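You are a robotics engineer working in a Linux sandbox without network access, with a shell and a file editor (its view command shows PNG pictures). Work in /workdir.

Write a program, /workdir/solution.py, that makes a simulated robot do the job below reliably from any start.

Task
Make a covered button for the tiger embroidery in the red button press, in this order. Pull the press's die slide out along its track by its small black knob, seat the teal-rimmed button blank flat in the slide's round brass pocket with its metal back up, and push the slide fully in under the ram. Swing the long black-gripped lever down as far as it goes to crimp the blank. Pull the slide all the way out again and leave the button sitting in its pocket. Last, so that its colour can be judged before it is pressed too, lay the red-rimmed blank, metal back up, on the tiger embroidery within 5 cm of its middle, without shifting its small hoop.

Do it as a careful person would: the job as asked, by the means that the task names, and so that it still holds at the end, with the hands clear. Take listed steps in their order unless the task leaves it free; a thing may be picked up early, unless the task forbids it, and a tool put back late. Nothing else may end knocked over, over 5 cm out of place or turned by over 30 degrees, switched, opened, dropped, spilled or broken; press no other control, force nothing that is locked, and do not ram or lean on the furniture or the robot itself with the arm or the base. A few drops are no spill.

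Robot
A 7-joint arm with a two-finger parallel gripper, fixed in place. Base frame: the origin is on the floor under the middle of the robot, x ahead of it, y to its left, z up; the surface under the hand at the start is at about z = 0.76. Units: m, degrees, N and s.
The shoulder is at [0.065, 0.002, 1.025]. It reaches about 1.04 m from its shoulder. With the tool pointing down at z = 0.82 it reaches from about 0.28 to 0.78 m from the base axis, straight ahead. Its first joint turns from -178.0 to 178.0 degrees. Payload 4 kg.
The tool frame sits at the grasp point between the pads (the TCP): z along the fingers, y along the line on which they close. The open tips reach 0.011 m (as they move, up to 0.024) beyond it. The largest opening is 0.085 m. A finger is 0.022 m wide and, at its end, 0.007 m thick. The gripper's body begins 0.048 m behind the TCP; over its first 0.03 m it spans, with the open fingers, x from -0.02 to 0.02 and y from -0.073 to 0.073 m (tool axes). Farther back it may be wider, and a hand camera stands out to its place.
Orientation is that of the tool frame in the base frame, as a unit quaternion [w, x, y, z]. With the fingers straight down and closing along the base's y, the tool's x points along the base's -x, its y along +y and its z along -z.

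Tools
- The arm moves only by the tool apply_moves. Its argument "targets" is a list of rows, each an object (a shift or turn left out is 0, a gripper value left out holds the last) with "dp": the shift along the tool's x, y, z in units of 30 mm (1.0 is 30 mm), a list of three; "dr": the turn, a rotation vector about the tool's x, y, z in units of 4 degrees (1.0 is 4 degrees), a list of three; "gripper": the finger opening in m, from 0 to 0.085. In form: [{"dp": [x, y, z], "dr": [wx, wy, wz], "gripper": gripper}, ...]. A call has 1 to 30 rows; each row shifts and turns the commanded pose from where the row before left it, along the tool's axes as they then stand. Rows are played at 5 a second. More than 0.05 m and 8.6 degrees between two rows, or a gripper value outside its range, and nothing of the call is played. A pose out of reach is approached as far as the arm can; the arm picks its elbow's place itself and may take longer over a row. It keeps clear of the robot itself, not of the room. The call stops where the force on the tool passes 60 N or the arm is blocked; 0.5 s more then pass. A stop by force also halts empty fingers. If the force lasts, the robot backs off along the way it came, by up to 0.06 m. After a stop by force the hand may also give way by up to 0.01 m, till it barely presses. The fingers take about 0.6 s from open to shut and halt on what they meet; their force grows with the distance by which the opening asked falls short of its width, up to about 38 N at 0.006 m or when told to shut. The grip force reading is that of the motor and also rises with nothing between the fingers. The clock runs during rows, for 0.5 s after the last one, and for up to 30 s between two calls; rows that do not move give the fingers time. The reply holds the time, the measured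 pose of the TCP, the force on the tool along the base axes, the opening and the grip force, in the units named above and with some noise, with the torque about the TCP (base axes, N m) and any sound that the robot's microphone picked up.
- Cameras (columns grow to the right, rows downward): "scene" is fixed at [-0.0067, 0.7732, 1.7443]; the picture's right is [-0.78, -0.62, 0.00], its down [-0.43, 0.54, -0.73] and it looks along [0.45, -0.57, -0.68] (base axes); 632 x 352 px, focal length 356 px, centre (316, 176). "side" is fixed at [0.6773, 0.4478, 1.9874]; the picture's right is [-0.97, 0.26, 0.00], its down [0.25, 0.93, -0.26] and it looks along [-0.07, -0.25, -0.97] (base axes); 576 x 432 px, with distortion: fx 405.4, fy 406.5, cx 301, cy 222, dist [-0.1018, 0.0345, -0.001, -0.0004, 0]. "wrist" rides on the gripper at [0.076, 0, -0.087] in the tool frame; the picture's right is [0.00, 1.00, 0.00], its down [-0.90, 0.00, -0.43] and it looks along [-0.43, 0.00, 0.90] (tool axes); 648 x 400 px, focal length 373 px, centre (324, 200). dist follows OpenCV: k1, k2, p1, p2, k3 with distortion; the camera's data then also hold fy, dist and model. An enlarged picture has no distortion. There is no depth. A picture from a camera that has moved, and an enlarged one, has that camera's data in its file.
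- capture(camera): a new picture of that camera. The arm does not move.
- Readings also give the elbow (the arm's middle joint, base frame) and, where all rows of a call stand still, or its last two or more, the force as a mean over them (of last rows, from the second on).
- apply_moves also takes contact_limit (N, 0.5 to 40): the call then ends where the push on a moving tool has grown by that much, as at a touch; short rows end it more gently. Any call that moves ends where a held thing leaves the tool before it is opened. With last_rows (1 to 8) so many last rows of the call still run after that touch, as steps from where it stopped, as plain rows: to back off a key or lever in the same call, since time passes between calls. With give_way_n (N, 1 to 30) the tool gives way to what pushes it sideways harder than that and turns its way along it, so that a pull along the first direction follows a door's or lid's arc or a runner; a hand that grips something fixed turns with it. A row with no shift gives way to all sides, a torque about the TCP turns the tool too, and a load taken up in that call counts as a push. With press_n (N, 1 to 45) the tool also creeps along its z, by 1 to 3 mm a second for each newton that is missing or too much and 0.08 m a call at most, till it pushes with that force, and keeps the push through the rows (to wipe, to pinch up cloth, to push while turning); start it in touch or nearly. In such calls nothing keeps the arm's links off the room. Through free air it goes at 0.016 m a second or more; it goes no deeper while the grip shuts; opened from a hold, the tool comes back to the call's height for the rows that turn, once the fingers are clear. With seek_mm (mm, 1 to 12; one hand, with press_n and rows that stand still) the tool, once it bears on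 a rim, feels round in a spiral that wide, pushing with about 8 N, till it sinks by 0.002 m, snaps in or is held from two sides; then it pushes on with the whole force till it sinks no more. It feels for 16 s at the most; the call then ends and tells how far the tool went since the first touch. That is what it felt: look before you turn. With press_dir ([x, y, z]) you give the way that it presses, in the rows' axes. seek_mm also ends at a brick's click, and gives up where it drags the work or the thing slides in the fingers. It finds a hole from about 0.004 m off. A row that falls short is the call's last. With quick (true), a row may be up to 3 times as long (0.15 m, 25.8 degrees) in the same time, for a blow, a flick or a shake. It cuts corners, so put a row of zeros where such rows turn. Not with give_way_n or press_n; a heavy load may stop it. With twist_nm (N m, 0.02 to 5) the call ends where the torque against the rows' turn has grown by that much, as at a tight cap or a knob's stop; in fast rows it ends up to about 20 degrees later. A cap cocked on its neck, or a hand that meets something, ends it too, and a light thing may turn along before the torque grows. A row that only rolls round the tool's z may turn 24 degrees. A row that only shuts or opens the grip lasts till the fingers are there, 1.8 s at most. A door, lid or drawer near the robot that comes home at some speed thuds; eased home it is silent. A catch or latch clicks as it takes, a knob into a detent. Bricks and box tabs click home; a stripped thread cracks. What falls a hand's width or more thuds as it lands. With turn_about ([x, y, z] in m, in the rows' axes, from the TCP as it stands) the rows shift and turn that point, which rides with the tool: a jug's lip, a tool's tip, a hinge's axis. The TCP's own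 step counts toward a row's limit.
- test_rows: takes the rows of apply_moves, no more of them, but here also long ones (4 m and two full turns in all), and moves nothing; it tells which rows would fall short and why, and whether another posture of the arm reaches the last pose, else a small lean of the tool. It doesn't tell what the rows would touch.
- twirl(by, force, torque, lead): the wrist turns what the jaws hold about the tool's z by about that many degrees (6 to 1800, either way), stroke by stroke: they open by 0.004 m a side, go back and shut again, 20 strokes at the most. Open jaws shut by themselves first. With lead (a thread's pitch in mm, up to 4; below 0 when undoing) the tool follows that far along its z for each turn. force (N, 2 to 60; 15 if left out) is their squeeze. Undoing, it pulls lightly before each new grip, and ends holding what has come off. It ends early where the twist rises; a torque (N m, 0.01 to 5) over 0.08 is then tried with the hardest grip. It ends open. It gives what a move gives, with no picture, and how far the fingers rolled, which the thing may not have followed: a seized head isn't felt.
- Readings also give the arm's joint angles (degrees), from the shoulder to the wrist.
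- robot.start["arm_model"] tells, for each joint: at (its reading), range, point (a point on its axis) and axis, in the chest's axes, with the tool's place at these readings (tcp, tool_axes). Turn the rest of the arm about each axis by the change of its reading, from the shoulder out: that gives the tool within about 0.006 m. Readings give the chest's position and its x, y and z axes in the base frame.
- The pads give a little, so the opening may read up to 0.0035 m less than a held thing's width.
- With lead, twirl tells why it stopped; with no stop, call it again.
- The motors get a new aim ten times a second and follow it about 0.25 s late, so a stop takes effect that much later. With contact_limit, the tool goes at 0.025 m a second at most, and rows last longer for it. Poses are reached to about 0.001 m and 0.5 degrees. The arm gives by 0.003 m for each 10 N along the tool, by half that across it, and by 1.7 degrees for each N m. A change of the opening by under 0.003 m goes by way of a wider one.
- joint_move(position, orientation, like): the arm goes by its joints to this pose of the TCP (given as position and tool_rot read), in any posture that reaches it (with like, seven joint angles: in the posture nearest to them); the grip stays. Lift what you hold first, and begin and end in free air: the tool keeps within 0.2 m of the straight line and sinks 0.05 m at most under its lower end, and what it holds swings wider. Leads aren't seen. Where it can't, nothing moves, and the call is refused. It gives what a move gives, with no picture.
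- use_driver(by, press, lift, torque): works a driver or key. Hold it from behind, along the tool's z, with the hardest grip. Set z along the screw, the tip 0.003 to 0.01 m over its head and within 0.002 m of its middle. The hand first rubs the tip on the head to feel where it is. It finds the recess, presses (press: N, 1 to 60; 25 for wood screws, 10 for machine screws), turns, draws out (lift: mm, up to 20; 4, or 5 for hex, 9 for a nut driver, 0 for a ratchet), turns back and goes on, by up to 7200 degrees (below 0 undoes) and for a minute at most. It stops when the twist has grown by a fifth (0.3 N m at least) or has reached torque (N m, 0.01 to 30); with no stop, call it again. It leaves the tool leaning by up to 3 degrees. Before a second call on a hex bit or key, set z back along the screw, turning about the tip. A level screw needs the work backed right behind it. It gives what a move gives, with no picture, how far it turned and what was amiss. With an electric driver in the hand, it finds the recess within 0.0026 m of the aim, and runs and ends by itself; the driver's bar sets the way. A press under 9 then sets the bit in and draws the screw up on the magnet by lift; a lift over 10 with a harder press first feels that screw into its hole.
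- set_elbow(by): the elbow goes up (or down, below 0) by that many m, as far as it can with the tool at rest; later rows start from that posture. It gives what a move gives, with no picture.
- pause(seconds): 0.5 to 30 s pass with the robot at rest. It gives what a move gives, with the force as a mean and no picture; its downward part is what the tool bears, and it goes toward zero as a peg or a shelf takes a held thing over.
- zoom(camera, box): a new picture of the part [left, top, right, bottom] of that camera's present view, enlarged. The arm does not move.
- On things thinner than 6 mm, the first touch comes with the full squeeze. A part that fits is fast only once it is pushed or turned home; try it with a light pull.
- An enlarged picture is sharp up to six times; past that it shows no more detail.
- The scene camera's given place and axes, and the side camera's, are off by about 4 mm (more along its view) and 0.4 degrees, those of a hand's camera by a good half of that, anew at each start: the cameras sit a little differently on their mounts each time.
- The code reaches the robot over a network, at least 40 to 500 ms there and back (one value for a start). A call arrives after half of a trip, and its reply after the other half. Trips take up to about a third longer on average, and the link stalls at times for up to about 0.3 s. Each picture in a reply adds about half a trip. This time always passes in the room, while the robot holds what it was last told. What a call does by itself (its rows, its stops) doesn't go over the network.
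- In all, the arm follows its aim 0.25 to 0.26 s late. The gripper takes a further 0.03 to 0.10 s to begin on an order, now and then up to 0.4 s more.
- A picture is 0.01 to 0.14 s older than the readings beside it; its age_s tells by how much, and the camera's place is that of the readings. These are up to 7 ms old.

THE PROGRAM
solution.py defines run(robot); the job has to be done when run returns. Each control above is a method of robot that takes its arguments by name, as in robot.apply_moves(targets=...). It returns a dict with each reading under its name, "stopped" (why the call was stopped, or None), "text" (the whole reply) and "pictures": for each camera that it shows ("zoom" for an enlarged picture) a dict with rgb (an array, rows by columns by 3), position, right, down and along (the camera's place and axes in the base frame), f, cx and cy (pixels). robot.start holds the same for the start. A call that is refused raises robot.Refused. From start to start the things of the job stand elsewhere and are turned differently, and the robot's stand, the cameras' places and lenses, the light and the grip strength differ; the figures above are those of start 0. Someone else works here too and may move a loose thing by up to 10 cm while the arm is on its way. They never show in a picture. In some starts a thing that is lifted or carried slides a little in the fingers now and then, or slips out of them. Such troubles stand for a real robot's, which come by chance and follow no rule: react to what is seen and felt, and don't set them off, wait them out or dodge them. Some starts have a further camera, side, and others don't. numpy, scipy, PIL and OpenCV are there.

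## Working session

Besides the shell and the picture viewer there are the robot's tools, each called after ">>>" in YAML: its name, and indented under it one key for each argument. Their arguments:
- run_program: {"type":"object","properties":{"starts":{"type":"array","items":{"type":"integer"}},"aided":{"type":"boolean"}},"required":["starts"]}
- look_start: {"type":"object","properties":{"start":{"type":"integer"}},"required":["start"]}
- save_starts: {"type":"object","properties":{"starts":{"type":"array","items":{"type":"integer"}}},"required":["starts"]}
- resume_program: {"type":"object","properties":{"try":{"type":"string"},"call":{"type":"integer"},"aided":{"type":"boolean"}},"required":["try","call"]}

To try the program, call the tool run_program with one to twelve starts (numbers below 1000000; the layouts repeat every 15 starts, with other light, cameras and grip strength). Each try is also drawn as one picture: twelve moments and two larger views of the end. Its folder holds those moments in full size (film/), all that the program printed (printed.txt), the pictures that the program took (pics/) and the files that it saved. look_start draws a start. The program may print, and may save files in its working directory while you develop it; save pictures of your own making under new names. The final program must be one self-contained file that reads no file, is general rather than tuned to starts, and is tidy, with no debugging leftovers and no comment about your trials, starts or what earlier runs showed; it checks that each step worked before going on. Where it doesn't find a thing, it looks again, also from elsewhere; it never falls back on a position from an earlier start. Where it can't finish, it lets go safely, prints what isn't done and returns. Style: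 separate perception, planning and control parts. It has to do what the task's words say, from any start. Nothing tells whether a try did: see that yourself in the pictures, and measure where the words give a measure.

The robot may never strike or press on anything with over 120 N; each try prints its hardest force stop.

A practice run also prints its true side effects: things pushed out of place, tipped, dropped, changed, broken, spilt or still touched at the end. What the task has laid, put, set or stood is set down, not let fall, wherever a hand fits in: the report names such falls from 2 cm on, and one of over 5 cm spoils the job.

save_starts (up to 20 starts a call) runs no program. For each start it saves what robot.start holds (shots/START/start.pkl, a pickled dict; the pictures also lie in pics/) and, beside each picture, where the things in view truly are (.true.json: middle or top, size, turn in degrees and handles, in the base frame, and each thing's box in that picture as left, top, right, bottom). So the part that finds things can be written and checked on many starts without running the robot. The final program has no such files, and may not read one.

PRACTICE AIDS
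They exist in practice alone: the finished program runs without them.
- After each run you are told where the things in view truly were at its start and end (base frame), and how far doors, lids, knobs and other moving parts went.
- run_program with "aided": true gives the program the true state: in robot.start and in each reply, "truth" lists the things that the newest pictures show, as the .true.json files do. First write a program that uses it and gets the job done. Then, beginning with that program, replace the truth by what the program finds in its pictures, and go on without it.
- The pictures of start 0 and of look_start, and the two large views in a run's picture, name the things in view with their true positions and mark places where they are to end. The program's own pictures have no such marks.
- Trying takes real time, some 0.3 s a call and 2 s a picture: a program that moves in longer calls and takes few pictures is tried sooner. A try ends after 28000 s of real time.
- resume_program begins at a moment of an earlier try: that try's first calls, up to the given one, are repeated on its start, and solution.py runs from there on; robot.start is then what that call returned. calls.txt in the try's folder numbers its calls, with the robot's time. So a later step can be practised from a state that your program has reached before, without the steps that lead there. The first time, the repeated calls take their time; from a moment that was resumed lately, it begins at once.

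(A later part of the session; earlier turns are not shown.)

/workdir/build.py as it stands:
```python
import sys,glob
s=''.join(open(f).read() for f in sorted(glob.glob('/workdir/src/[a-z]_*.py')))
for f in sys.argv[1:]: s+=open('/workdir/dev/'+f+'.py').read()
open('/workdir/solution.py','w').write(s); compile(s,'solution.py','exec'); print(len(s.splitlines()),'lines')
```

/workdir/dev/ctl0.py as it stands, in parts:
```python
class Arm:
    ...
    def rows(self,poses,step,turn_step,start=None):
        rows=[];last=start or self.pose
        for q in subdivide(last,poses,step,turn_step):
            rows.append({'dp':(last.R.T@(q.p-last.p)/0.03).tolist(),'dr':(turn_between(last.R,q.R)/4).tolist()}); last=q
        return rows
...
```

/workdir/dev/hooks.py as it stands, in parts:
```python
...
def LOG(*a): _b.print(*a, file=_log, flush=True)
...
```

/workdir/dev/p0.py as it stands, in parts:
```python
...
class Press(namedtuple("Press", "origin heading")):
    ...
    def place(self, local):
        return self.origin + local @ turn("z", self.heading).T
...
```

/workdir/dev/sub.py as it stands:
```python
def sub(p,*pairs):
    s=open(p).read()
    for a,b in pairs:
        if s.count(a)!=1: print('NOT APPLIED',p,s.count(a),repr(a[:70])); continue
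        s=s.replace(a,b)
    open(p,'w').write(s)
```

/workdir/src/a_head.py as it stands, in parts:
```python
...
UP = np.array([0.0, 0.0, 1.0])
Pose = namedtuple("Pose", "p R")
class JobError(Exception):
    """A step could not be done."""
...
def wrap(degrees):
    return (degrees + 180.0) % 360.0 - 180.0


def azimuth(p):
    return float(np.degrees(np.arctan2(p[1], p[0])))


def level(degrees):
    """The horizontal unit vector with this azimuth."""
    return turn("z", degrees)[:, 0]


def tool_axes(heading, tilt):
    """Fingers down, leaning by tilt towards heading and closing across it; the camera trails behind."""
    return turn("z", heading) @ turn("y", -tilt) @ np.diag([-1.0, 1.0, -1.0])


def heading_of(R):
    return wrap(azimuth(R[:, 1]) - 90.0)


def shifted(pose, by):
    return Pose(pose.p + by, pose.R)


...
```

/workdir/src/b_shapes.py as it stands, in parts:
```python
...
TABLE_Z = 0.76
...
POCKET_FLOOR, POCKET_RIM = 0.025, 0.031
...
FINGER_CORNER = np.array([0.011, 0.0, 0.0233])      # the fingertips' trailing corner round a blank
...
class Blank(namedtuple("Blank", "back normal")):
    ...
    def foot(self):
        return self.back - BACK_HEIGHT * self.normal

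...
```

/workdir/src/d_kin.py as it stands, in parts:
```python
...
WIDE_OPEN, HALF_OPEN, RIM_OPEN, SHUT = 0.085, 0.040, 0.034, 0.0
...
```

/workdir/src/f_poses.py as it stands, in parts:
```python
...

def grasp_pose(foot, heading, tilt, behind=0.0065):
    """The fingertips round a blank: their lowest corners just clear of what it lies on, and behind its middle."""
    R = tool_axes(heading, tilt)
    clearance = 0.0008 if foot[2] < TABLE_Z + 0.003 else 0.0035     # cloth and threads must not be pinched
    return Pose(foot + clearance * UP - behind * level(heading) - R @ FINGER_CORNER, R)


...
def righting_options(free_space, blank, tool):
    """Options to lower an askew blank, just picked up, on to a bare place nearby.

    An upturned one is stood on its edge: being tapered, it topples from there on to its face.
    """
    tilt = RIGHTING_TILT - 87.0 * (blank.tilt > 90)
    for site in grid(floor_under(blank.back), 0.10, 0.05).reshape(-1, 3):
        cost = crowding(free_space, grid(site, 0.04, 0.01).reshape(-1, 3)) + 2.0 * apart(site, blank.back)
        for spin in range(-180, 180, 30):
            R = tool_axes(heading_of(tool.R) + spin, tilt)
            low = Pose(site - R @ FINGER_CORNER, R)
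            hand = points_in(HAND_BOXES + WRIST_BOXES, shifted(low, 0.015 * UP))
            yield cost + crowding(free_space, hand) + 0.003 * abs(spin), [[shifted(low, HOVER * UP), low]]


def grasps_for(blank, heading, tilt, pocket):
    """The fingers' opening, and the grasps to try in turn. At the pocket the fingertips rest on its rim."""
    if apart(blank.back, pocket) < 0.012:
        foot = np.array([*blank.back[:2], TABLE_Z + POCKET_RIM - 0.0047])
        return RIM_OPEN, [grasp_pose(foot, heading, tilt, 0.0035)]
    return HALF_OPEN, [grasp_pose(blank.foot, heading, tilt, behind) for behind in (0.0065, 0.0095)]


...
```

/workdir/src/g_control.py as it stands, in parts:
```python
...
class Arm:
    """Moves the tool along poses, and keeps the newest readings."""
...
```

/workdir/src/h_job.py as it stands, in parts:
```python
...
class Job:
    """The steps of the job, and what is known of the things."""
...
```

```bash
cd /workdir && cat > dev/slips.py <<'EOF'

# ---- forced releases in mid-carry, to exercise the recoveries ----
MOST_SETBACKS = 10
_pick = Job.pick_up
_left = {'teal': 3, 'red': 3}
_armed = [False]; _rng = []
def _pick_and_arm(self, colour, berth, onward):
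    if not _rng: _rng.append(np.random.default_rng(int(self.arm.readings['time'] * 10)))
    _pick(self, colour, berth, onward)
    if _left[colour]:
        _left[colour] -= 1; _armed[0] = True
Job.pick_up = _pick_and_arm
_call2 = Arm.call
def _slipping(self, control, **k):
    if _armed[0] and control == 'apply_moves' and len(k['targets']) > 7:
        _armed[0] = False
        n = int(_rng[0].integers(3, len(k['targets']) - 1)); rows = k['targets'][:n + 3]; rows[n]['gripper'] = 0.04
        _call2(self, control, targets=rows); _call2(self, 'pause', seconds=1)
        LOG('   FORCED DROP'); raise JobError('forced')
    return _call2(self, control, **k)
Arm.call = _slipping
_print = print
def print(*a):
    if 'forced' in a[0]: LOG('>>', *a)
    else: _print(*a)
EOF
cat > dev/misseat.py <<'EOF'

# ---- forced bad placements, to exercise the recoveries ----
MOST_SETBACKS = 10
_set = Job.set_down
_plan = {'teal': [0.005, 0.008, 0.014, None], 'red': [None, 0.022]}
_rng2 = []
def _bad_set(self, berth, clearance):
    if not _rng2: _rng2.append(np.random.default_rng(int(self.arm.readings['time'] * 10)))
    if _plan[self.colour]:
        off = _plan[self.colour].pop(0)
        if off is None: raise JobError('forced put-back')
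        way = _rng2[0].uniform(-180, 180) if self.colour == 'teal' else azimuth(berth.foot - self.places['hoop'])
        LOG('   FORCED OFFSET', off, round(wrap(way - berth.heading)))
        berth = berth._replace(foot=berth.foot + off * level(way))
    _set(self, berth, clearance)
Job.set_down = _bad_set
EOF
python3 build.py hooks misseat
```

```text
1471 lines
```

>>> run_program:
  starts: [78,79,81,83]
  aided: true

```text
start 78: the program ran to its end; ended at 465 s after 269 calls; force stops 0; side effects: none; picture: runs/032_start78/film.png
truly, at the start (base frame, m): die slide middle [0.466, -0.735, 0.78], slid to 0.0 (shut 0.0, open 0.08); button blank middle [0.14, -0.305, 0.767], turned 88.0 degrees; press die top [0.474, -0.742, 0.784], turned -135.0 degrees; press lever middle [0.469, -0.786, 0.984], turned to -0.0 degrees (shut 0.0, open 90.0); button blank middle [0.322, -0.309, 0.767], turned -68.0 degrees; tiger embroidery hoop middle [0.687, 0.018, 0.767], turned 12.0 degrees
truly, at the end (base frame, m): die slide middle [0.41, -0.678, 0.78], slid to 0.08 (shut 0.0, open 0.08); button blank middle [0.418, -0.687, 0.793], turned -36.0 degrees; press die top [0.417, -0.686, 0.784], turned -135.0 degrees; press lever middle [0.469, -0.786, 0.984], turned to -0.0 degrees (shut 0.0, open 90.0); button blank middle [0.706, 0.011, 0.779], turned -40.0 degrees; tiger embroidery hoop middle [0.687, 0.018, 0.767], turned 12.0 degrees; parked thread middle [0.659, -0.008, 0.776]; parked thread middle [0.645, -0.009, 0.773]; parked thread middle [0.658, -0.013, 0.773]; parked thread middle [0.648, -0.01, 0.772]; parked thread middle [0.644, 0.004, 0.772]; parked thread middle [0.683, -0.043, 0.771]; linen cloth middle [0.661, -0.015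, 0.764]; parked thread middle [0.672, 0.059, 0.772]; parked thread middle [0.67, 0.059, 0.77]; parked thread middle [0.701, 0.053, 0.772]
truly, parts that move: die slide slides from 0 (shut) to 80 (open) mm: 0 at the start, 0 to 80 on the way, 80 at the end; press lever turns from 0 (shut) to 90 (open) degrees: -0 at the start, -0 to 84.5 on the way, -0 at the end; press ram slides from -1 (shut) to 31 (open) mm: 0 at the start, 0 to 28.2 on the way, 0 at the end; winder chuck turns from 0 (shut) to 360 (open) degrees: 0 at the start, 0 to 0 on the way, 0 at the end; winder crank turns from 0 (shut) to 360 (open) degrees: 0 at the start, 0 to 0 on the way, 0 at the end; practice hoop screw turns from -360 (shut) to 0 (open) degrees: 0 at the start, 0 to 0 on the way, 0 at the end; hoop thumb screw turns from -360 (shut) to 360 (open) degrees: -0 at the start, -0 to -0 on the way, 0 at the end
Setback (lay the red blank on the embroidery): forced put-back.
Setback (lay the red blank on the embroidery): the red blank does not lie on the embroidery.
Setback (lay the red blank on the embroidery): the red blank is no longer where it was.
Setback (lay the red blank on the embroidery): the arm was stopped (stopped in row 8: the held thing left the tool; the commanded pose is now the measured one).

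start 79: the program ran to its end; ended at 365 s after 212 calls; force stops 0; side effects: none; picture: runs/032_start79/film.png
truly, at the start (base frame, m): die slide middle [0.799, -0.14, 0.78], slid to 0.0 (shut 0.0, open 0.08); button blank middle [0.314, -0.012, 0.767], turned 82.0 degrees; press die top [0.81, -0.14, 0.784], turned -90.0 degrees; press lever middle [0.837, -0.174, 0.984], turned to -0.0 degrees (shut 0.0, open 90.0); button blank middle [0.368, 0.261, 0.767], turned -75.0 degrees; tiger embroidery hoop middle [0.538, 0.439, 0.767], turned 5.0 degrees; floss cone middle [0.515, 0.03, 0.824], turned -90.0 degrees; winder chuck middle [0.515, -0.08, 0.806], turned to 0.0 degrees (shut 0.0, open 360.0); winder crank middle [0.484, -0.18, 0.823], turned to 0.0 degrees (shut 0.0, open 360.0); practice hoop middle [0.54, 0.202, 0.765], turned -70.0 degrees; empty spool middle [0.615, 0.0, 0.78], turned -90.0 degrees
truly, at the end (base frame, m): die slide middle [0.719, -0.14, 0.78], slid to 0.08 (shut 0.0, open 0.08); button blank middle [0.73, -0.14, 0.793], turned -44.0 degrees; press die top [0.73, -0.14, 0.784], turned -90.0 degrees; press lever middle [0.837, -0.174, 0.984], turned to -0.0 degrees (shut 0.0, open 90.0); button blank middle [0.555, 0.429, 0.779], turned 163.0 degrees; tiger embroidery hoop middle [0.538, 0.439, 0.767], turned 5.0 degrees; parked thread middle [0.49, 0.423, 0.774]; parked thread middle [0.495, 0.416, 0.772]; parked thread middle [0.505, 0.411, 0.773]; parked thread middle [0.493, 0.431, 0.772]; parked thread middle [0.526, 0.379, 0.771]; linen cloth middle [0.507, 0.409, 0.764]; parked thread middle [0.524, 0.481, 0.771]; parked thread middle [0.526, 0.481, 0.771]; hoop thumb screw middle [0.509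, 0.494, 0.769], turned to 0.0 degrees (shut -360.0, open 360.0); parked thread middle [0.556, 0.472, 0.772]
truly, parts that move: die slide slides from 0 (shut) to 80 (open) mm: 0 at the start, 0 to 80 on the way, 80 at the end; press lever turns from 0 (shut) to 90 (open) degrees: -0 at the start, -0 to 84.5 on the way, -0 at the end; winder chuck turns from 0 (shut) to 360 (open) degrees: 0 at the start, 0 to 0 on the way, 0 at the end; winder crank turns from 0 (shut) to 360 (open) degrees: 0 at the start, 0 to 0 on the way, 0 at the end; press ram slides from -1 (shut) to 31 (open) mm: 0 at the start, 0 to 28.1 on the way, 0 at the end; bobbin box lid turns from 0 (shut) to 100 (open) degrees: -0 at the start, -0 to -0 on the way, -0 at the end; hoop thumb screw turns from -360 (shut) to 360 (open) degrees: -0 at the start, -0 to -0 on the way, 0 at the end; practice hoop screw turns from -360 (shut) to 0 (open) degrees: 0 at the start, 0 to 0 on the way, 0 at the end
Setback (lay the red blank on the embroidery): forced put-back.
Setback (lay the red blank on the embroidery): the red blank does not lie on the embroidery.
Setback (lay the red blank on the embroidery): the fingers missed the red blank.

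start 81: the program ran to its end; ended at 391 s after 274 calls; force stops 0; side effects: press lever was not taken as far as it goes; picture: runs/032_start81/film.png
truly, at the start (base frame, m): die slide middle [0.849, -0.09, 0.78], slid to 0.0 (shut 0.0, open 0.08); button blank middle [0.361, 0.039, 0.767], turned -89.0 degrees; press die top [0.86, -0.09, 0.784], turned -90.0 degrees; press lever middle [0.887, -0.124, 0.984], turned to -0.0 degrees (shut 0.0, open 90.0); button blank middle [0.372, 0.329, 0.767], turned -1.0 degrees; tiger embroidery hoop middle [0.57, 0.492, 0.767], turned 156.0 degrees; winder crank middle [0.534, -0.13, 0.823], turned to 0.0 degrees (shut 0.0, open 360.0)
truly, at the end (base frame, m): die slide middle [0.771, -0.09, 0.78], slid to 0.0779 (shut 0.0, open 0.08); button blank middle [0.817, -0.122, 0.789], turned 92.0 degrees; press die top [0.782, -0.09, 0.784], turned -90.0 degrees; press lever middle [0.887, -0.124, 0.984], turned to -0.0 degrees (shut 0.0, open 90.0); button blank middle [0.372, 0.329, 0.767], turned -1.0 degrees; tiger embroidery hoop middle [0.57, 0.492, 0.767], turned 156.0 degrees; press ram middle [0.86, -0.09, 0.874], slid to 0.0 (shut -0.001, open 0.031); winder chuck middle [0.565, -0.03, 0.806], turned to 0.0 degrees (shut 0.0, open 360.0); winder crank middle [0.534, -0.13, 0.823], turned to 0.0 degrees (shut 0.0, open 360.0); empty spool middle [0.665, 0.05, 0.78], turned -90.0 degrees; floss cone middle [0.565, 0.08, 0.824], turned -90.0 degrees; button blank middle [0.745, 0.06, 0.767], turned -10.0 degrees; empty spool middle [0.68, 0.095, 0.78], turned -90.0 degrees; thread offcut middle [0.71, 0.14, 0.76]; floss bobbin middle [0.755, 0.195, 0.763], turned -105.0 degrees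; floss bobbin middle [0.903, 0.145, 0.767], turned -87.0 degrees
truly, parts that move: die slide slides from 0 (shut) to 80 (open) mm: 0 at the start, 0 to 80 on the way, 77.9 at the end; press lever turns from 0 (shut) to 90 (open) degrees: -0 at the start, -0 to -0 on the way, -0 at the end; winder crank turns from 0 (shut) to 360 (open) degrees: 0 at the start, 0 to 0 on the way, 0 at the end; press ram slides from -1 (shut) to 31 (open) mm: 0 at the start, 0 to 0 on the way, 0 at the end; winder chuck turns from 0 (shut) to 360 (open) degrees: 0 at the start, 0 to 0 on the way, 0 at the end; bobbin box lid turns from 0 (shut) to 100 (open) degrees: -0 at the start, -0 to -0 on the way, -0 at the end; hoop thumb screw turns from -360 (shut) to 360 (open) degrees: 0 at the start, 0 to 0 on the way, 0 at the end
Setback (seat the teal blank in the pocket): the teal blank does not lie flat in the pocket.
Setback (seat the teal blank in the pocket): the teal blank does not lie flat in the pocket.
Setback (seat the teal blank in the pocket): the teal blank does not lie flat in the pocket.
Setback (seat the teal blank in the pocket): the fingers missed the teal blank.
Setback (seat the teal blank in the pocket): the fingers missed the teal blank.
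Setback (seat the teal blank in the pocket): the fingers met something beside the blank.
Setback (seat the teal blank in the pocket): the fingers missed the teal blank.
Setback (seat the teal blank in the pocket): the fingers met something beside the blank.
Setback (seat the teal blank in the pocket): the fingers met something beside the blank.
Setback (seat the teal blank in the pocket): the fingers met something beside the blank.
Not done: seat the teal blank in the pocket.
Not done: push the slide in.
Not done: crimp the blank.
Not done: pull the slide out again.
Not done: lay the red blank on the embroidery.

start 83: the program ran to its end; ended at 434 s after 224 calls; force stops 0; side effects: none; picture: runs/032_start83/film.png
truly, at the start (base frame, m): die slide middle [0.799, -0.14, 0.78], slid to 0.0 (shut 0.0, open 0.08); button blank middle [0.452, -0.037, 0.767], turned -135.0 degrees; press die top [0.81, -0.14, 0.784], turned -90.0 degrees; press lever middle [0.837, -0.174, 0.984], turned to -0.0 degrees (shut 0.0, open 90.0); button blank middle [0.417, 0.065, 0.767], turned -62.0 degrees; tiger embroidery hoop middle [0.605, 0.412, 0.767], turned -79.0 degrees; winder crank middle [0.484, -0.18, 0.823], turned to 0.0 degrees (shut 0.0, open 360.0)
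truly, at the end (base frame, m): die slide middle [0.719, -0.14, 0.78], slid to 0.08 (shut 0.0, open 0.08); button blank middle [0.73, -0.139, 0.793], turned -136.0 degrees; press die top [0.73, -0.14, 0.784], turned -90.0 degrees; press lever middle [0.837, -0.174, 0.984], turned to -0.0 degrees (shut 0.0, open 90.0); button blank middle [0.595, 0.388, 0.779], turned 2.0 degrees; tiger embroidery hoop middle [0.605, 0.412, 0.767], turned -79.0 degrees; parked thread middle [0.584, 0.354, 0.774]; parked thread middle [0.599, 0.368, 0.773]; parked thread middle [0.584, 0.351, 0.773]; parked thread middle [0.579, 0.44, 0.776]; parked thread middle [0.544, 0.416, 0.771]; parked thread middle [0.64, 0.397, 0.772]; parked thread middle [0.642, 0.383, 0.77]; parked thread middle [0.575, 0.442, 0.773]; parked thread middle [0.576, 0.451, 0.773]; parked thread middle [0.654, 0.378, 0.769]
truly, parts that move: die slide slides from 0 (shut) to 80 (open) mm: 0 at the start, 0 to 80 on the way, 80 at the end; press lever turns from 0 (shut) to 90 (open) degrees: -0 at the start, -0 to 84.5 on the way, -0 at the end; winder crank turns from 0 (shut) to 360 (open) degrees: 0 at the start, 0 to 0 on the way, 0 at the end; press ram slides from -1 (shut) to 31 (open) mm: 0 at the start, 0 to 28.2 on the way, 0 at the end; winder chuck turns from 0 (shut) to 360 (open) degrees: 0 at the start, 0 to 0 on the way, 0 at the end; practice hoop screw turns from -360 (shut) to 0 (open) degrees: 0 at the start, 0 to 0 on the way, 0 at the end; needle tin lid turns from 0 (shut) to 120 (open) degrees: -0 at the start, -0 to -0 on the way, -0 at the end; hoop thumb screw turns from -360 (shut) to 360 (open) degrees: -0 at the start, -0 to -0 on the way, -0 at the end
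Setback (lay the red blank on the embroidery): forced put-back.
Setback (lay the red blank on the embroidery): the red blank does not lie on the embroidery.
Setback (lay the red blank on the embroidery): the fingers missed the red blank.
```

```bash
cd /workdir && sed -n '/FORCED OFFSET/,$p' runs/032_start81/log.txt | grep -v "route\|berth_at\|fit_press\|held \[\|spot_faces teal \[\]" | sed 's/; but \[372.*//' | cut -c1-150 | grep -v "apply_m {'n': [0-9]*}" | head -150
```

```text
   FORCED OFFSET 0.005 62
 50  90.9 zoom {'box': [220, 193, 435, 326]} [776.5 -90.  857.4] F [1.2, 0.1, -0.7] o 0.0286 26.4 
      truth but [778, -90, 838] t1
       find_blank teal Blank[779.  -89.9 839.2] tilt 1.2
 51  93.1 apply_m {'contact_limit': 4, 'n': 5} [780.6 -86.7 837.6] F [0.3, -0.8, 0.1] o 0.0286 26.8 
 52  93.1 zoom {'box': [218, 194, 431, 326]} [780.6 -86.7 837.6] F [0.3, -0.8, 0.1] o 0.0286 26.8 
      truth but [782, -87, 819] t1
       find_blank teal Blank[783.3 -86.9 819.9] tilt 0.7
 53  94.8 apply_m {'contact_limit': 4, 'n': 4} [779.6 -86.4 821.2] F [0.2, -0.5, -0.2] o 0.0286 26.2 
 54  94.8 zoom {'box': [217, 196, 431, 328]} [779.6 -86.4 821.2] F [0.2, -0.5, -0.2] o 0.0286 26.2 
      truth but [782, -86, 802] t1
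       find_blank teal Blank[780.  -86.7 804.5] tilt 2.5
 58  99.6 apply_m {'contact_limit': 2.5, 'n': 10} [782.1 -85.3 816.2] F [0.0, 0.2, 0.2] o 0.0286 26.4 stopped in row 7: TOUCH's line, as far alo
 59 100.6 apply_m {'n': 1, 'g': 0.04} [782.1 -85.4 816.1] F [-0.2, -0.1, 0.4] o 0.0399 0.2 
 61 102.2 zoom {'box': [209, 103, 416, 231]} [782.1 -85.1 860.5] F [0.1, 0.2, -0.3] o 0.0399 0.1 
      truth but [783, -86, 795] t13
       find_blank teal Blank[782.1 -86.1 797.3] tilt 12.9
 64 108.0 capture {} [749.4 -88.6 915.1] F [0.2, 0.3, 0.0] o 0.0399 0.0 
      truth but [783, -86, 795] t13
       slide_travel 0.0802
 65 108.0 zoom {'box': [250, 130, 395, 220]} [749.4 -88.6 915.1] F [0.2, 0.3, 0.0] o 0.0399 0.0 
      truth but [783, -86, 795] t13
       find_blank teal Blank[782.3 -86.3 797.1] tilt 13.4
>> Setback (seat the teal blank in the pocket): the teal blank does not lie flat in the pocket.
 67 111.4 apply_m {'n': 1, 'g': 0.085} [740.  -88.5 964.8] F [0.1, 0.1, -0.4] o 0.0852 0.1 
 69 114.0 capture {} [ 751.6 -100.7  913.6] F [-0.1, 0.3, 0.2] o 0.0852 0.1 
      truth but [783, -86, 795] t13
       spot_blanks teal []
 70 114.0 zoom {'box': [235, 109, 440, 236]} [ 751.6 -100.7  913.6] F [-0.1, 0.3, 0.2] o 0.0852 0.1 
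      truth but [783, -86, 795] t13
       find_blank teal Blank[781.6 -86.6 798.6] tilt 12.8
       grounded Blank[781.6 -86.6 798.6] tilt 12.8
 71 116.0 apply_m {'n': 1, 'g': 0.04} [ 751.5 -101.   913.3] F [-0.5, -0.5, 0.5] o 0.0403 0.0 
 74 121.1 zoom {'box': [208, 106, 433, 244]} [780.8 -85.  863. ] F [-0.3, 1.2, -0.5] o 0.0403 0.1 
      truth but [783, -86, 795] t13
       find_blank teal Blank[782.  -86.2 797.8] tilt 13.2
       grounded Blank[782.  -86.2 797.8] tilt 13.2
 75 122.2 apply_m {'n': 1, 'g': 0.034} [780.7 -84.6 863.2] F [-0.5, 0.4, -0.3] o 0.0344 0.0 
 76 124.2 apply_m {'contact_limit': 4, 'n': 7} [784.8 -85.8 829.8] F [-0.2, -0.3, -0.8] o 0.0344 0.0 
 79 127.5 apply_m {'contact_limit': 3, 'n': 5} [782.6 -85.4 814.5] F [0.5, 0.2, 0.8] o 0.0344 0.0 
 81 129.3 apply_m {'n': 1, 'g': 0.0} [783.5 -86.1 815.4] F [-0.3, -0.2, 0.1] o 0.0284 26.5 
 82 129.3 zoom {'box': [227, 193, 422, 314]} [783.5 -86.1 815.4] F [-0.3, -0.2, 0.1] o 0.0284 26.5 
      truth but [783, -86, 795] t13
       find_blank teal Blank[782.3 -86.6 797.1] tilt 13.9
 86 138.5 capture {} [784.7 -90.9 859.2] F [0.4, 0.1, 0.2] o 0.0284 27.0 
      truth but [781, -91, 839] t11
       slide_travel 0.0796
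   FORCED OFFSET 0.008 -69
 87 138.5 zoom {'box': [213, 185, 433, 320]} [784.7 -90.9 859.2] F [0.4, 0.1, 0.2] o 0.0284 27.0 
      truth but [781, -90, 839] t11
       find_blank teal Blank[781.5 -90.9 840.6] tilt 11.2
 88 140.7 apply_m {'contact_limit': 4, 'n': 5} [ 787.4 -100.   838.5] F [-0.4, -0.2, -0.4] o 0.0284 26.3 
 89 140.7 zoom {'box': [214, 184, 434, 320]} [ 787.4 -100.   838.5] F [-0.4, -0.2, -0.4] o 0.0284 26.3 
      truth but [784, -100, 819] t11
       find_blank teal Blank[ 783.7 -100.4  821.4] tilt 11.8
 90 142.2 apply_m {'contact_limit': 4, 'n': 3} [787.2 -97.9 823.8] F [-0.4, 0.0, 0.2] o 0.0284 27.6 
 91 142.2 zoom {'box': [214, 186, 433, 322]} [787.2 -97.9 823.8] F [-0.4, 0.0, 0.2] o 0.0284 27.6 
      truth but [784, -98, 804] t10
       find_blank teal Blank[783.7 -98.4 805.5] tilt 11.5
 94 146.0 apply_m {'contact_limit': 2.5, 'n': 10} [788.1 -98.9 818.8] F [0.0, 0.2, -0.3] o 0.0284 27.1 stopped in row 6: TOUCH's line, as far alo
 95 147.2 apply_m {'n': 1, 'g': 0.04} [788.1 -98.9 818.8] F [-0.2, 0.1, 0.5] o 0.0401 0.1 
 97 148.8 zoom {'box': [246, 108, 444, 231]} [787.2 -99.6 864.6] F [-0.3, -0.1, -0.6] o 0.0401 0.0 
      truth but [784, -95, 795] t15
       find_blank teal Blank[782.8 -95.1 797.6] tilt 14.9
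100 155.1 capture {} [ 752.2 -100.8  915.6] F [0.0, -0.3, -0.2] o 0.0401 0.1 
      truth but [784, -95, 795] t15
       slide_travel 0.0798
101 155.1 zoom {'box': [258, 128, 404, 218]} [ 752.2 -100.8  915.6] F [0.0, -0.3, -0.2] o 0.0401 0.1 
      truth but [784, -95, 795] t15
       find_blank teal Blank[782.9 -95.3 797.1] tilt 14.3
>> Setback (seat the teal blank in the pocket): the teal blank does not lie flat in the pocket.
103 158.5 apply_m {'n': 1, 'g': 0.085} [ 743.3 -102.3  963.4] F [-0.5, -0.5, -0.5] o 0.0849 0.1 
105 161.2 capture {} [732.3 -89.3 909. ] F [-0.2, 0.2, 0.8] o 0.0849 0.0 
      truth but [784, -95, 795] t15
       spot_blanks teal []
106 161.2 zoom {'box': [209, 109, 413, 235]} [732.3 -89.3 909. ] F [-0.2, 0.2, 0.8] o 0.0849 0.0 
      truth but [784, -95, 795] t15
       find_blank teal Blank[782.6 -94.8 797.9] tilt 14.1
       grounded Blank[782.6 -94.8 797.9] tilt 14.1
107 163.2 apply_m {'n': 1, 'g': 0.04} [732.2 -89.3 908.8] F [-0.3, -0.3, 0.3] o 0.0393 0.0 
110 168.2 zoom {'box': [219, 105, 443, 243]} [781.4 -98.2 863.3] F [-0.2, 0.2, -0.5] o 0.0393 0.0 
      truth but [784, -95, 795] t15
       find_blank teal Blank[783.1 -95.  796.9] tilt 14.2
       grounded Blank[783.1 -95.  796.9] tilt 14.2
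111 169.5 apply_m {'n': 1, 'g': 0.034} [781.1 -98.  863.4] F [-0.3, -0.1, 0.1] o 0.0337 0.0 
112 171.5 apply_m {'contact_limit': 4, 'n': 7} [785.2 -95.9 828.6] F [0.2, 0.1, 0.2] o 0.0337 0.1 
114 174.0 apply_m {'contact_limit': 3, 'n': 5} [783.8 -93.8 815.7] F [-0.6, 0.1, 0.2] o 0.0337 0.0 
117 176.6 apply_m {'n': 1, 'g': 0.0} [784.5 -94.3 815.4] F [0.7, 0.0, 1.1] o 0.0288 26.8 
118 176.6 zoom {'box': [226, 192, 419, 311]} [784.5 -94.3 815.4] F [0.7, 0.0, 1.1] o 0.0288 26.8 
      truth but [784, -94, 795] t14
       find_blank teal Blank[783.3 -94.1 796.6] tilt 16.6
122 185.8 capture {} [782.9 -89.1 859.4] F [0.3, 0.7, 0.4] o 0.0288 26.4 
      truth but [779, -89, 839] t12
       slide_travel 0.0800
   FORCED OFFSET 0.014 -33
123 185.8 zoom {'box': [216, 184, 434, 318]} [782.9 -89.1 859.4] F [0.3, 0.7, 0.4] o 0.0288 26.4 
      truth but [779, -88, 839] t12
       find_blank teal Blank[779.1 -87.9 840.8] tilt 12.4
124 187.9 apply_m {'contact_limit': 4, 'n': 5} [796.7 -96.4 838. ] F [0.6, 0.7, -0.2] o 0.0288 26.6 
125 187.9 zoom {'box': [219, 184, 437, 319]} [796.7 -96.4 838. ] F [0.6, 0.7, -0.2] o 0.0288 26.6 
      truth but [792, -96, 818] t12
       find_blank teal Blank[792.9 -96.1 819.2] tilt 12.0
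126 189.4 apply_m {'contact_limit': 4, 'n': 3} [795.9 -97.  825.3] F [-0.7, 0.5, 0.0] o 0.0288 26.8 
127 189.4 zoom {'box': [216, 183, 434, 318]} [795.9 -97.  825.3] F [-0.7, 0.5, 0.0] o 0.0288 26.8 
      truth but [792, -97, 805] t12
       find_blank teal Blank[790.9 -96.7 807.8] tilt 11.7
131 194.0 apply_m {'contact_limit': 2.5, 'n': 11} [797.6 -95.5 821.4] F [0.2, 0.3, 0.2] o 0.0288 26.5 stopped in row 6: TOUCH's line, as far alo
132 195.0 apply_m {'n': 1, 'g': 0.04} [796.9 -96.3 821.7] F [-0.1, -0.4, 0.2] o 0.04 0.1 
134 196.7 zoom {'box': [240, 88, 443, 214]} [796.1 -97.8 865.8] F [-0.1, -0.2, 0.2] o 0.04 0.0 
      truth but [794, -95, 797]
       find_blank teal Blank[793.2 -94.7 800.1] tilt 0.5
137 202.6 capture {} [730.7 -89.2 904.4] F [0.6, 0.0, 0.0] o 0.04 0.0 
      truth but [794, -95, 797]
       slide_travel 0.0808
138 202.6 zoom {'box': [249, 138, 396, 229]} [730.7 -89.2 904.4] F [0.6, 0.0, 0.0] o 0.04 0.0 
      truth but [794, -95, 797]
       find_blank teal Blank[793.6 -94.6 798.7] tilt 0.6
>> Setback (seat the teal blank in the pocket): the teal blank does not lie flat in the pocket.
140 206.0 apply_m {'n': 1, 'g': 0.085} [716.8 -89.8 952. ] F [0.5, 0.2, 0.9] o 0.0852 0.1 
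142 208.6 capture {} [730.4 -90.1 905.1] F [0.5, -0.2, -0.2] o 0.0852 0.0 
      truth but [794, -95, 797]
       spot_blanks teal []
143 208.6 zoom {'box': [212, 127, 412, 250]} [730.4 -90.1 905.1] F [0.5, -0.2, -0.2] o 0.0852 0.0 
      truth but [794, -95, 797]
       find_blank teal Blank[791.2 -94.5 801.1] tilt 0.4
       grounded Blank[791.2 -94.5 801.1] tilt 0.4
144 210.4 apply_m {'n': 1, 'g': 0.04} [730.2 -90.1 905.7] F [-0.3, 0.0, -0.2] o 0.0405 0.0 
147 215.4 zoom {'box': [217, 111, 438, 248]} [787.5 -96.2 866. ] F [0.6, 0.3, 0.7] o 0.0405 0.1 
      truth but [794, -95, 797]
       find_blank teal Blank[792.7 -94.4 800.1] tilt 0.5
       grounded Blank[792.7 -94.4 800.1] tilt 0.5
148 216.5 apply_m {'n': 1, 'g': 0.04} [787.5 -96.  866.5] F [-0.2, 0.6, -0.1] o 0.0405 0.2 
149 218.8 apply_m {'contact_limit': 4, 'n': 7} [791.3 -92.5 833.7] F [0.1, -0.7, -0.3] o 0.0405 0.0 
153 222.8 apply_m {'contact_limit': 3, 'n': 5} [791.2 -94.5 819.4] F [-0.2, 0.1, -0.4] o 0.0405 0.0 
157 226.3 apply_m {'n': 1, 'g': 0.0} [792.2 -94.4 824.8] F [0.6, -0.4, 3.6] o 0.0172 26.9 
158 226.3 zoom {'box': [232, 185, 417, 299]} [792.2 -94.4 824.8] F [0.6, -0.4, 3.6] o 0.0172 26.9 
      truth but [796, -100, 799] t14
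       find_blank teal None
>> Setback (seat the teal blank in the pocket): the fingers missed the teal blank.
159 227.9 apply_m {'n': 1, 'g': 0.04} [792.1 -94.4 824.9] F [0.0, 0.2, 0.8] o 0.0407 0.0 
161 232.4 apply_m {'n': 1, 'g': 0.085} [698.3 -90.6 924.8] F [0.3, -0.1, -0.7] o 0.0849 0.0 
163 235.0 capture {} [ 735.  -100.7  905.9] F [-0.2, 1.4, 0.1] o 0.0849 0.1 
      truth but [796, -99, 797]
       spot_blanks teal []
164 235.0 zoom {'box': [215, 124, 422, 252]} [ 735.  -100.7  905.9] F [-0.2, 1.4, 0.1] o 0.0849 0.1 
      truth but [796, -99, 797]
       find_blank teal Blank[793.6 -98.9 800.6] tilt 2.9
       grounded Blank[793.6 -98.9 800.6] tilt 2.9
165 236.9 apply_m {'n': 1, 'g': 0.04} [ 734.8 -100.5  905.4] F [0.0, 1.0, 0.0] o 0.04 0.1 
168 241.9 zoom {'box': [215, 110, 438, 248]} [ 790.9 -100.5  864.9] F [-0.3, 0.4, -0.5] o 0.04 0.0 
```

```bash
cd /workdir && for s in 79 83; do echo == $s; grep -B16 "missed the red" runs/032_start$s/log.txt | grep -v "route\|costs" | cut -c1-150; done; echo == 78; grep -B8 -A3 "no longer where\|held thing left the tool; the commanded pose is now the measured one)" runs/032_start78/log.txt | cut -c1-170
```

```text
== 79
166 298.4 zoom {'box': [212, 107, 436, 246]} [573.3 420.1 845.7] F [0.1, -0.6, 0.5] o 0.0396 0.0 
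      truth but [730, -140, 793]; but [576, 420, 780] t6; tig [538, 439, 767];
       find_blank red Blank[574.7 420.1 781.7] tilt 5.1
       grounded Blank[575.2 420.  781. ] tilt 0.0
167 299.5 apply_m {'n': 1, 'g': 0.04} [573.3 420.5 845.5] F [0.1, 0.0, 0.8] o 0.0396 0.0 
168 301.6 apply_m {'contact_limit': 4, 'n': 7} [572.8 420.5 815.7] F [-0.5, -0.4, -0.1] o 0.0396 0.1 
169 302.4 apply_m {'n': 1} [573.  420.3 815.9] F [-0.7, 0.0, -1.2] o 0.0396 0.2 
170 303.2 apply_m {'n': 1} [573.2 420.4 814.6] F [0.6, -0.5, -0.3] o 0.0396 0.0 
171 304.9 apply_m {'contact_limit': 3, 'n': 5} [574.1 420.3 800.8] F [-0.8, -0.4, -0.2] o 0.0396 0.1 
172 305.7 apply_m {'n': 1} [573.7 419.5 801.1] F [-0.3, -0.7, 0.4] o 0.0396 0.0 
173 306.5 apply_m {'n': 1} [573.5 419.6 801.1] F [0.6, 0.0, 0.1] o 0.0396 0.1 
174 307.4 apply_m {'n': 1} [573.4 421.1 800.7] F [0.5, 0.4, -0.4] o 0.0396 0.1 
175 308.6 apply_m {'n': 1, 'g': 0.0} [574.2 421.6 806.6] F [-1.0, -0.8, 7.5] o 0.0177 33.5 
176 308.6 zoom {'box': [228, 186, 411, 299]} [574.2 421.6 806.6] F [-1.0, -0.8, 7.5] o 0.0177 33.5 
      truth but [730, -140, 793]; but [577, 426, 782] t25; tig [538, 439, 767];
       find_blank red None
>> Setback (lay the red blank on the embroidery): the fingers missed the red blank.
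== 83
176 360.1 apply_m {'n': 28} [592.7 368.4 845. ] F [0.2, 0.3, 0.4] o 0.0407 0.1 
177 360.1 zoom {'box': [212, 111, 435, 249]} [592.7 368.4 845. ] F [0.2, 0.3, 0.4] o 0.0407 0.1 
      truth but [730, -139, 793]; but [592, 372, 780] t7; tig [605, 412, 767];
       find_blank red Blank[592.9 372.4 780.6] tilt 5.0
       grounded Blank[593.  372.2 781. ] tilt 0.0
178 361.4 apply_m {'n': 1, 'g': 0.04} [592.6 368.5 845.2] F [0.7, 0.1, 0.8] o 0.0407 0.0 
179 363.5 apply_m {'contact_limit': 4, 'n': 7} [593.  370.2 814.4] F [-0.3, 0.8, -0.1] o 0.0407 0.0 
180 365.2 apply_m {'contact_limit': 3, 'n': 5} [592.7 369.7 801.1] F [-0.2, 0.1, 0.5] o 0.0407 0.1 
181 366.2 apply_m {'n': 1} [594.3 370.8 801.4] F [0.1, -0.3, -0.3] o 0.0407 0.2 
182 367.1 apply_m {'n': 1} [592.4 369.9 801. ] F [0.4, 0.1, 0.3] o 0.0407 0.0 
183 368.1 apply_m {'n': 1} [592.6 369.9 801.1] F [0.4, 0.2, -0.1] o 0.0407 0.1 
184 369.2 apply_m {'n': 1, 'g': 0.0} [593.2 370.9 802.8] F [0.0, -0.3, 3.5] o 0.0275 20.2 
185 369.2 zoom {'box': [230, 192, 418, 307]} [593.2 370.9 802.8] F [0.0, -0.3, 3.5] o 0.0275 20.2 
      truth but [730, -139, 793]; but [599, 374, 781] t16; tig [605, 411, 767];
       find_blank red None
>> Setback (lay the red blank on the embroidery): the fingers missed the red blank.
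== 78
179 310.5 apply_m {'n': 1, 'g': 0.04} [ 710.3  -16.6 1015.3] F [0.3, 0.2, -0.2] o 0.0397 0.2 
       costs -180:28.6 -165:30.6 -150:33.4 -135:37.9 -119:41.3 -105:44.7 -89:46.3 -75:47.5 -59:47.3 -45:43.8 -30:39.6 -15:38.3 0:37.1 15:37.3 30:40.8 45:46.3 59:47.3 75:4
       route ('cost 0.00', None, 'option', [37], 'heading 5') 0.4s q [-23.5  42.3 -25.5  59.1  -4.7  67.4  58.4]
180 317.8 apply_m {'n': 30} [721.    2.7 954.1] F [0.2, 0.1, 0.1] o 0.0397 0.0 
181 321.1 apply_m {'n': 14} [723.7   9.3 846.9] F [-0.7, 0.3, -0.9] o 0.0397 0.0 
182 321.1 zoom {'box': [210, 110, 431, 246]} [723.7   9.3 846.9] F [-0.7, 0.3, -0.9] o 0.0397 0.0 
      truth but [418, -687, 793]; but [728, 8, 780] t8; tig [687, 18, 767];
       find_blank red None
>> Setback (lay the red blank on the embroidery): the red blank is no longer where it was.
183 324.1 apply_m {'n': 7} [711.3  10.  927.5] F [0.8, -0.1, 0.6] o 0.0397 0.1 
       berth_at Berth[705.1  24.8 772. ] 31 5
       berth_at Berth[705.5   4.8 772. ] -29 5
--
       find_blank red Blank[730.3   8.7 779.1] tilt 10.6
198 345.5 apply_m {'n': 5} [724.6   8.9 845.2] F [0.0, -0.3, 0.2] o 0.0285 39.7 
       berth_at Berth[705.1  24.8 772. ] 31 5
       berth_at Berth[705.5   4.8 772. ] -29 5
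       berth_at Berth[700.5  30.1 772. ] 51 5
       berth_at Berth[701.1  -0.6 772. ] -49 5
       route ('cost 0.20', None, 'option', [0], 'heading 31') 0.2s q [  15.1   50.1   28.2   73.4  -29.4   47.8 -161. ]
199 347.7 apply_m {'n': 12} [703.1   4.  930.4] F [0.9, -0.8, 0.3] o 0.0 30.0 stopped in row 8: the held thing left the tool; the commanded pose is now the measured one
>> Setback (lay the red blank on the embroidery): the arm was stopped (stopped in row 8: the held thing left the tool; the commanded pose is now the measured one).
200 348.7 apply_m {'n': 1, 'g': 0.04} [703.    4.8 931. ] F [0.3, 0.2, -0.1] o 0.0401 0.0 
201 350.3 apply_m {'n': 5} [691.2   2.  979.7] F [0.1, -0.1, 0.1] o 0.0401 0.0 
       berth_at Berth[705.1  24.8 772. ] 31 5
```

```bash
cd /workdir && PYTHONPATH=dev python3 - <<'EOF'
from sub import sub
sub('src/f_poses.py',
('''def grasp_pose(foot, heading, tilt, behind=0.0065):
    """The fingertips round a blank: their lowest corners just clear of what it lies on, and behind its middle."""
    R = tool_axes(heading, tilt)
    clearance = 0.0008 if foot[2] < TABLE_Z + 0.003 else 0.0035     # cloth and threads must not be pinched
    return Pose(foot + clearance * UP - behind * level(heading) - R @ FINGER_CORNER, R)
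''','''def corners_at(place, R):
    """The tool's pose that has the fingertips' lowest corners to either side of a place."""
    return Pose(place - R @ FINGER_CORNER, R)


def grasp_pose(foot, heading, tilt):
    """The fingertips round a blank: their lowest corners just clear of what it lies on, and behind its middle.

    Anything but the table may be cloth or thread, and gets more clearance so that it is not pinched.
    """
    clearance, behind = (0.0008, 0.0065) if foot[2] < TABLE_Z + 0.003 else (0.0028, 0.0040)
    return corners_at(foot + clearance * UP - behind * level(heading), tool_axes(heading, tilt))
'''),
('''            R = tool_axes(heading_of(tool.R) + spin, tilt)
            low = Pose(site - R @ FINGER_CORNER, R)
''','''            low = corners_at(site, tool_axes(heading_of(tool.R) + spin, tilt))
'''),
('''        foot = np.array([*blank.back[:2], TABLE_Z + POCKET_RIM - 0.0047])
        return RIM_OPEN, [grasp_pose(foot, heading, tilt, 0.0035)]
    return HALF_OPEN, [grasp_pose(blank.foot, heading, tilt, behind) for behind in (0.0065, 0.0095)]
''','''        place = np.array([*blank.back[:2], TABLE_Z + POCKET_RIM - 0.0012]) - 0.0035 * level(heading)
        return RIM_OPEN, [corners_at(place, tool_axes(heading, tilt))]
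    grasp = grasp_pose(blank.foot, heading, tilt)
    return HALF_OPEN, [grasp, shifted(grasp, -0.003 * level(heading))]
'''))
EOF
python3 build.py hooks slips
```

```text
1487 lines
```

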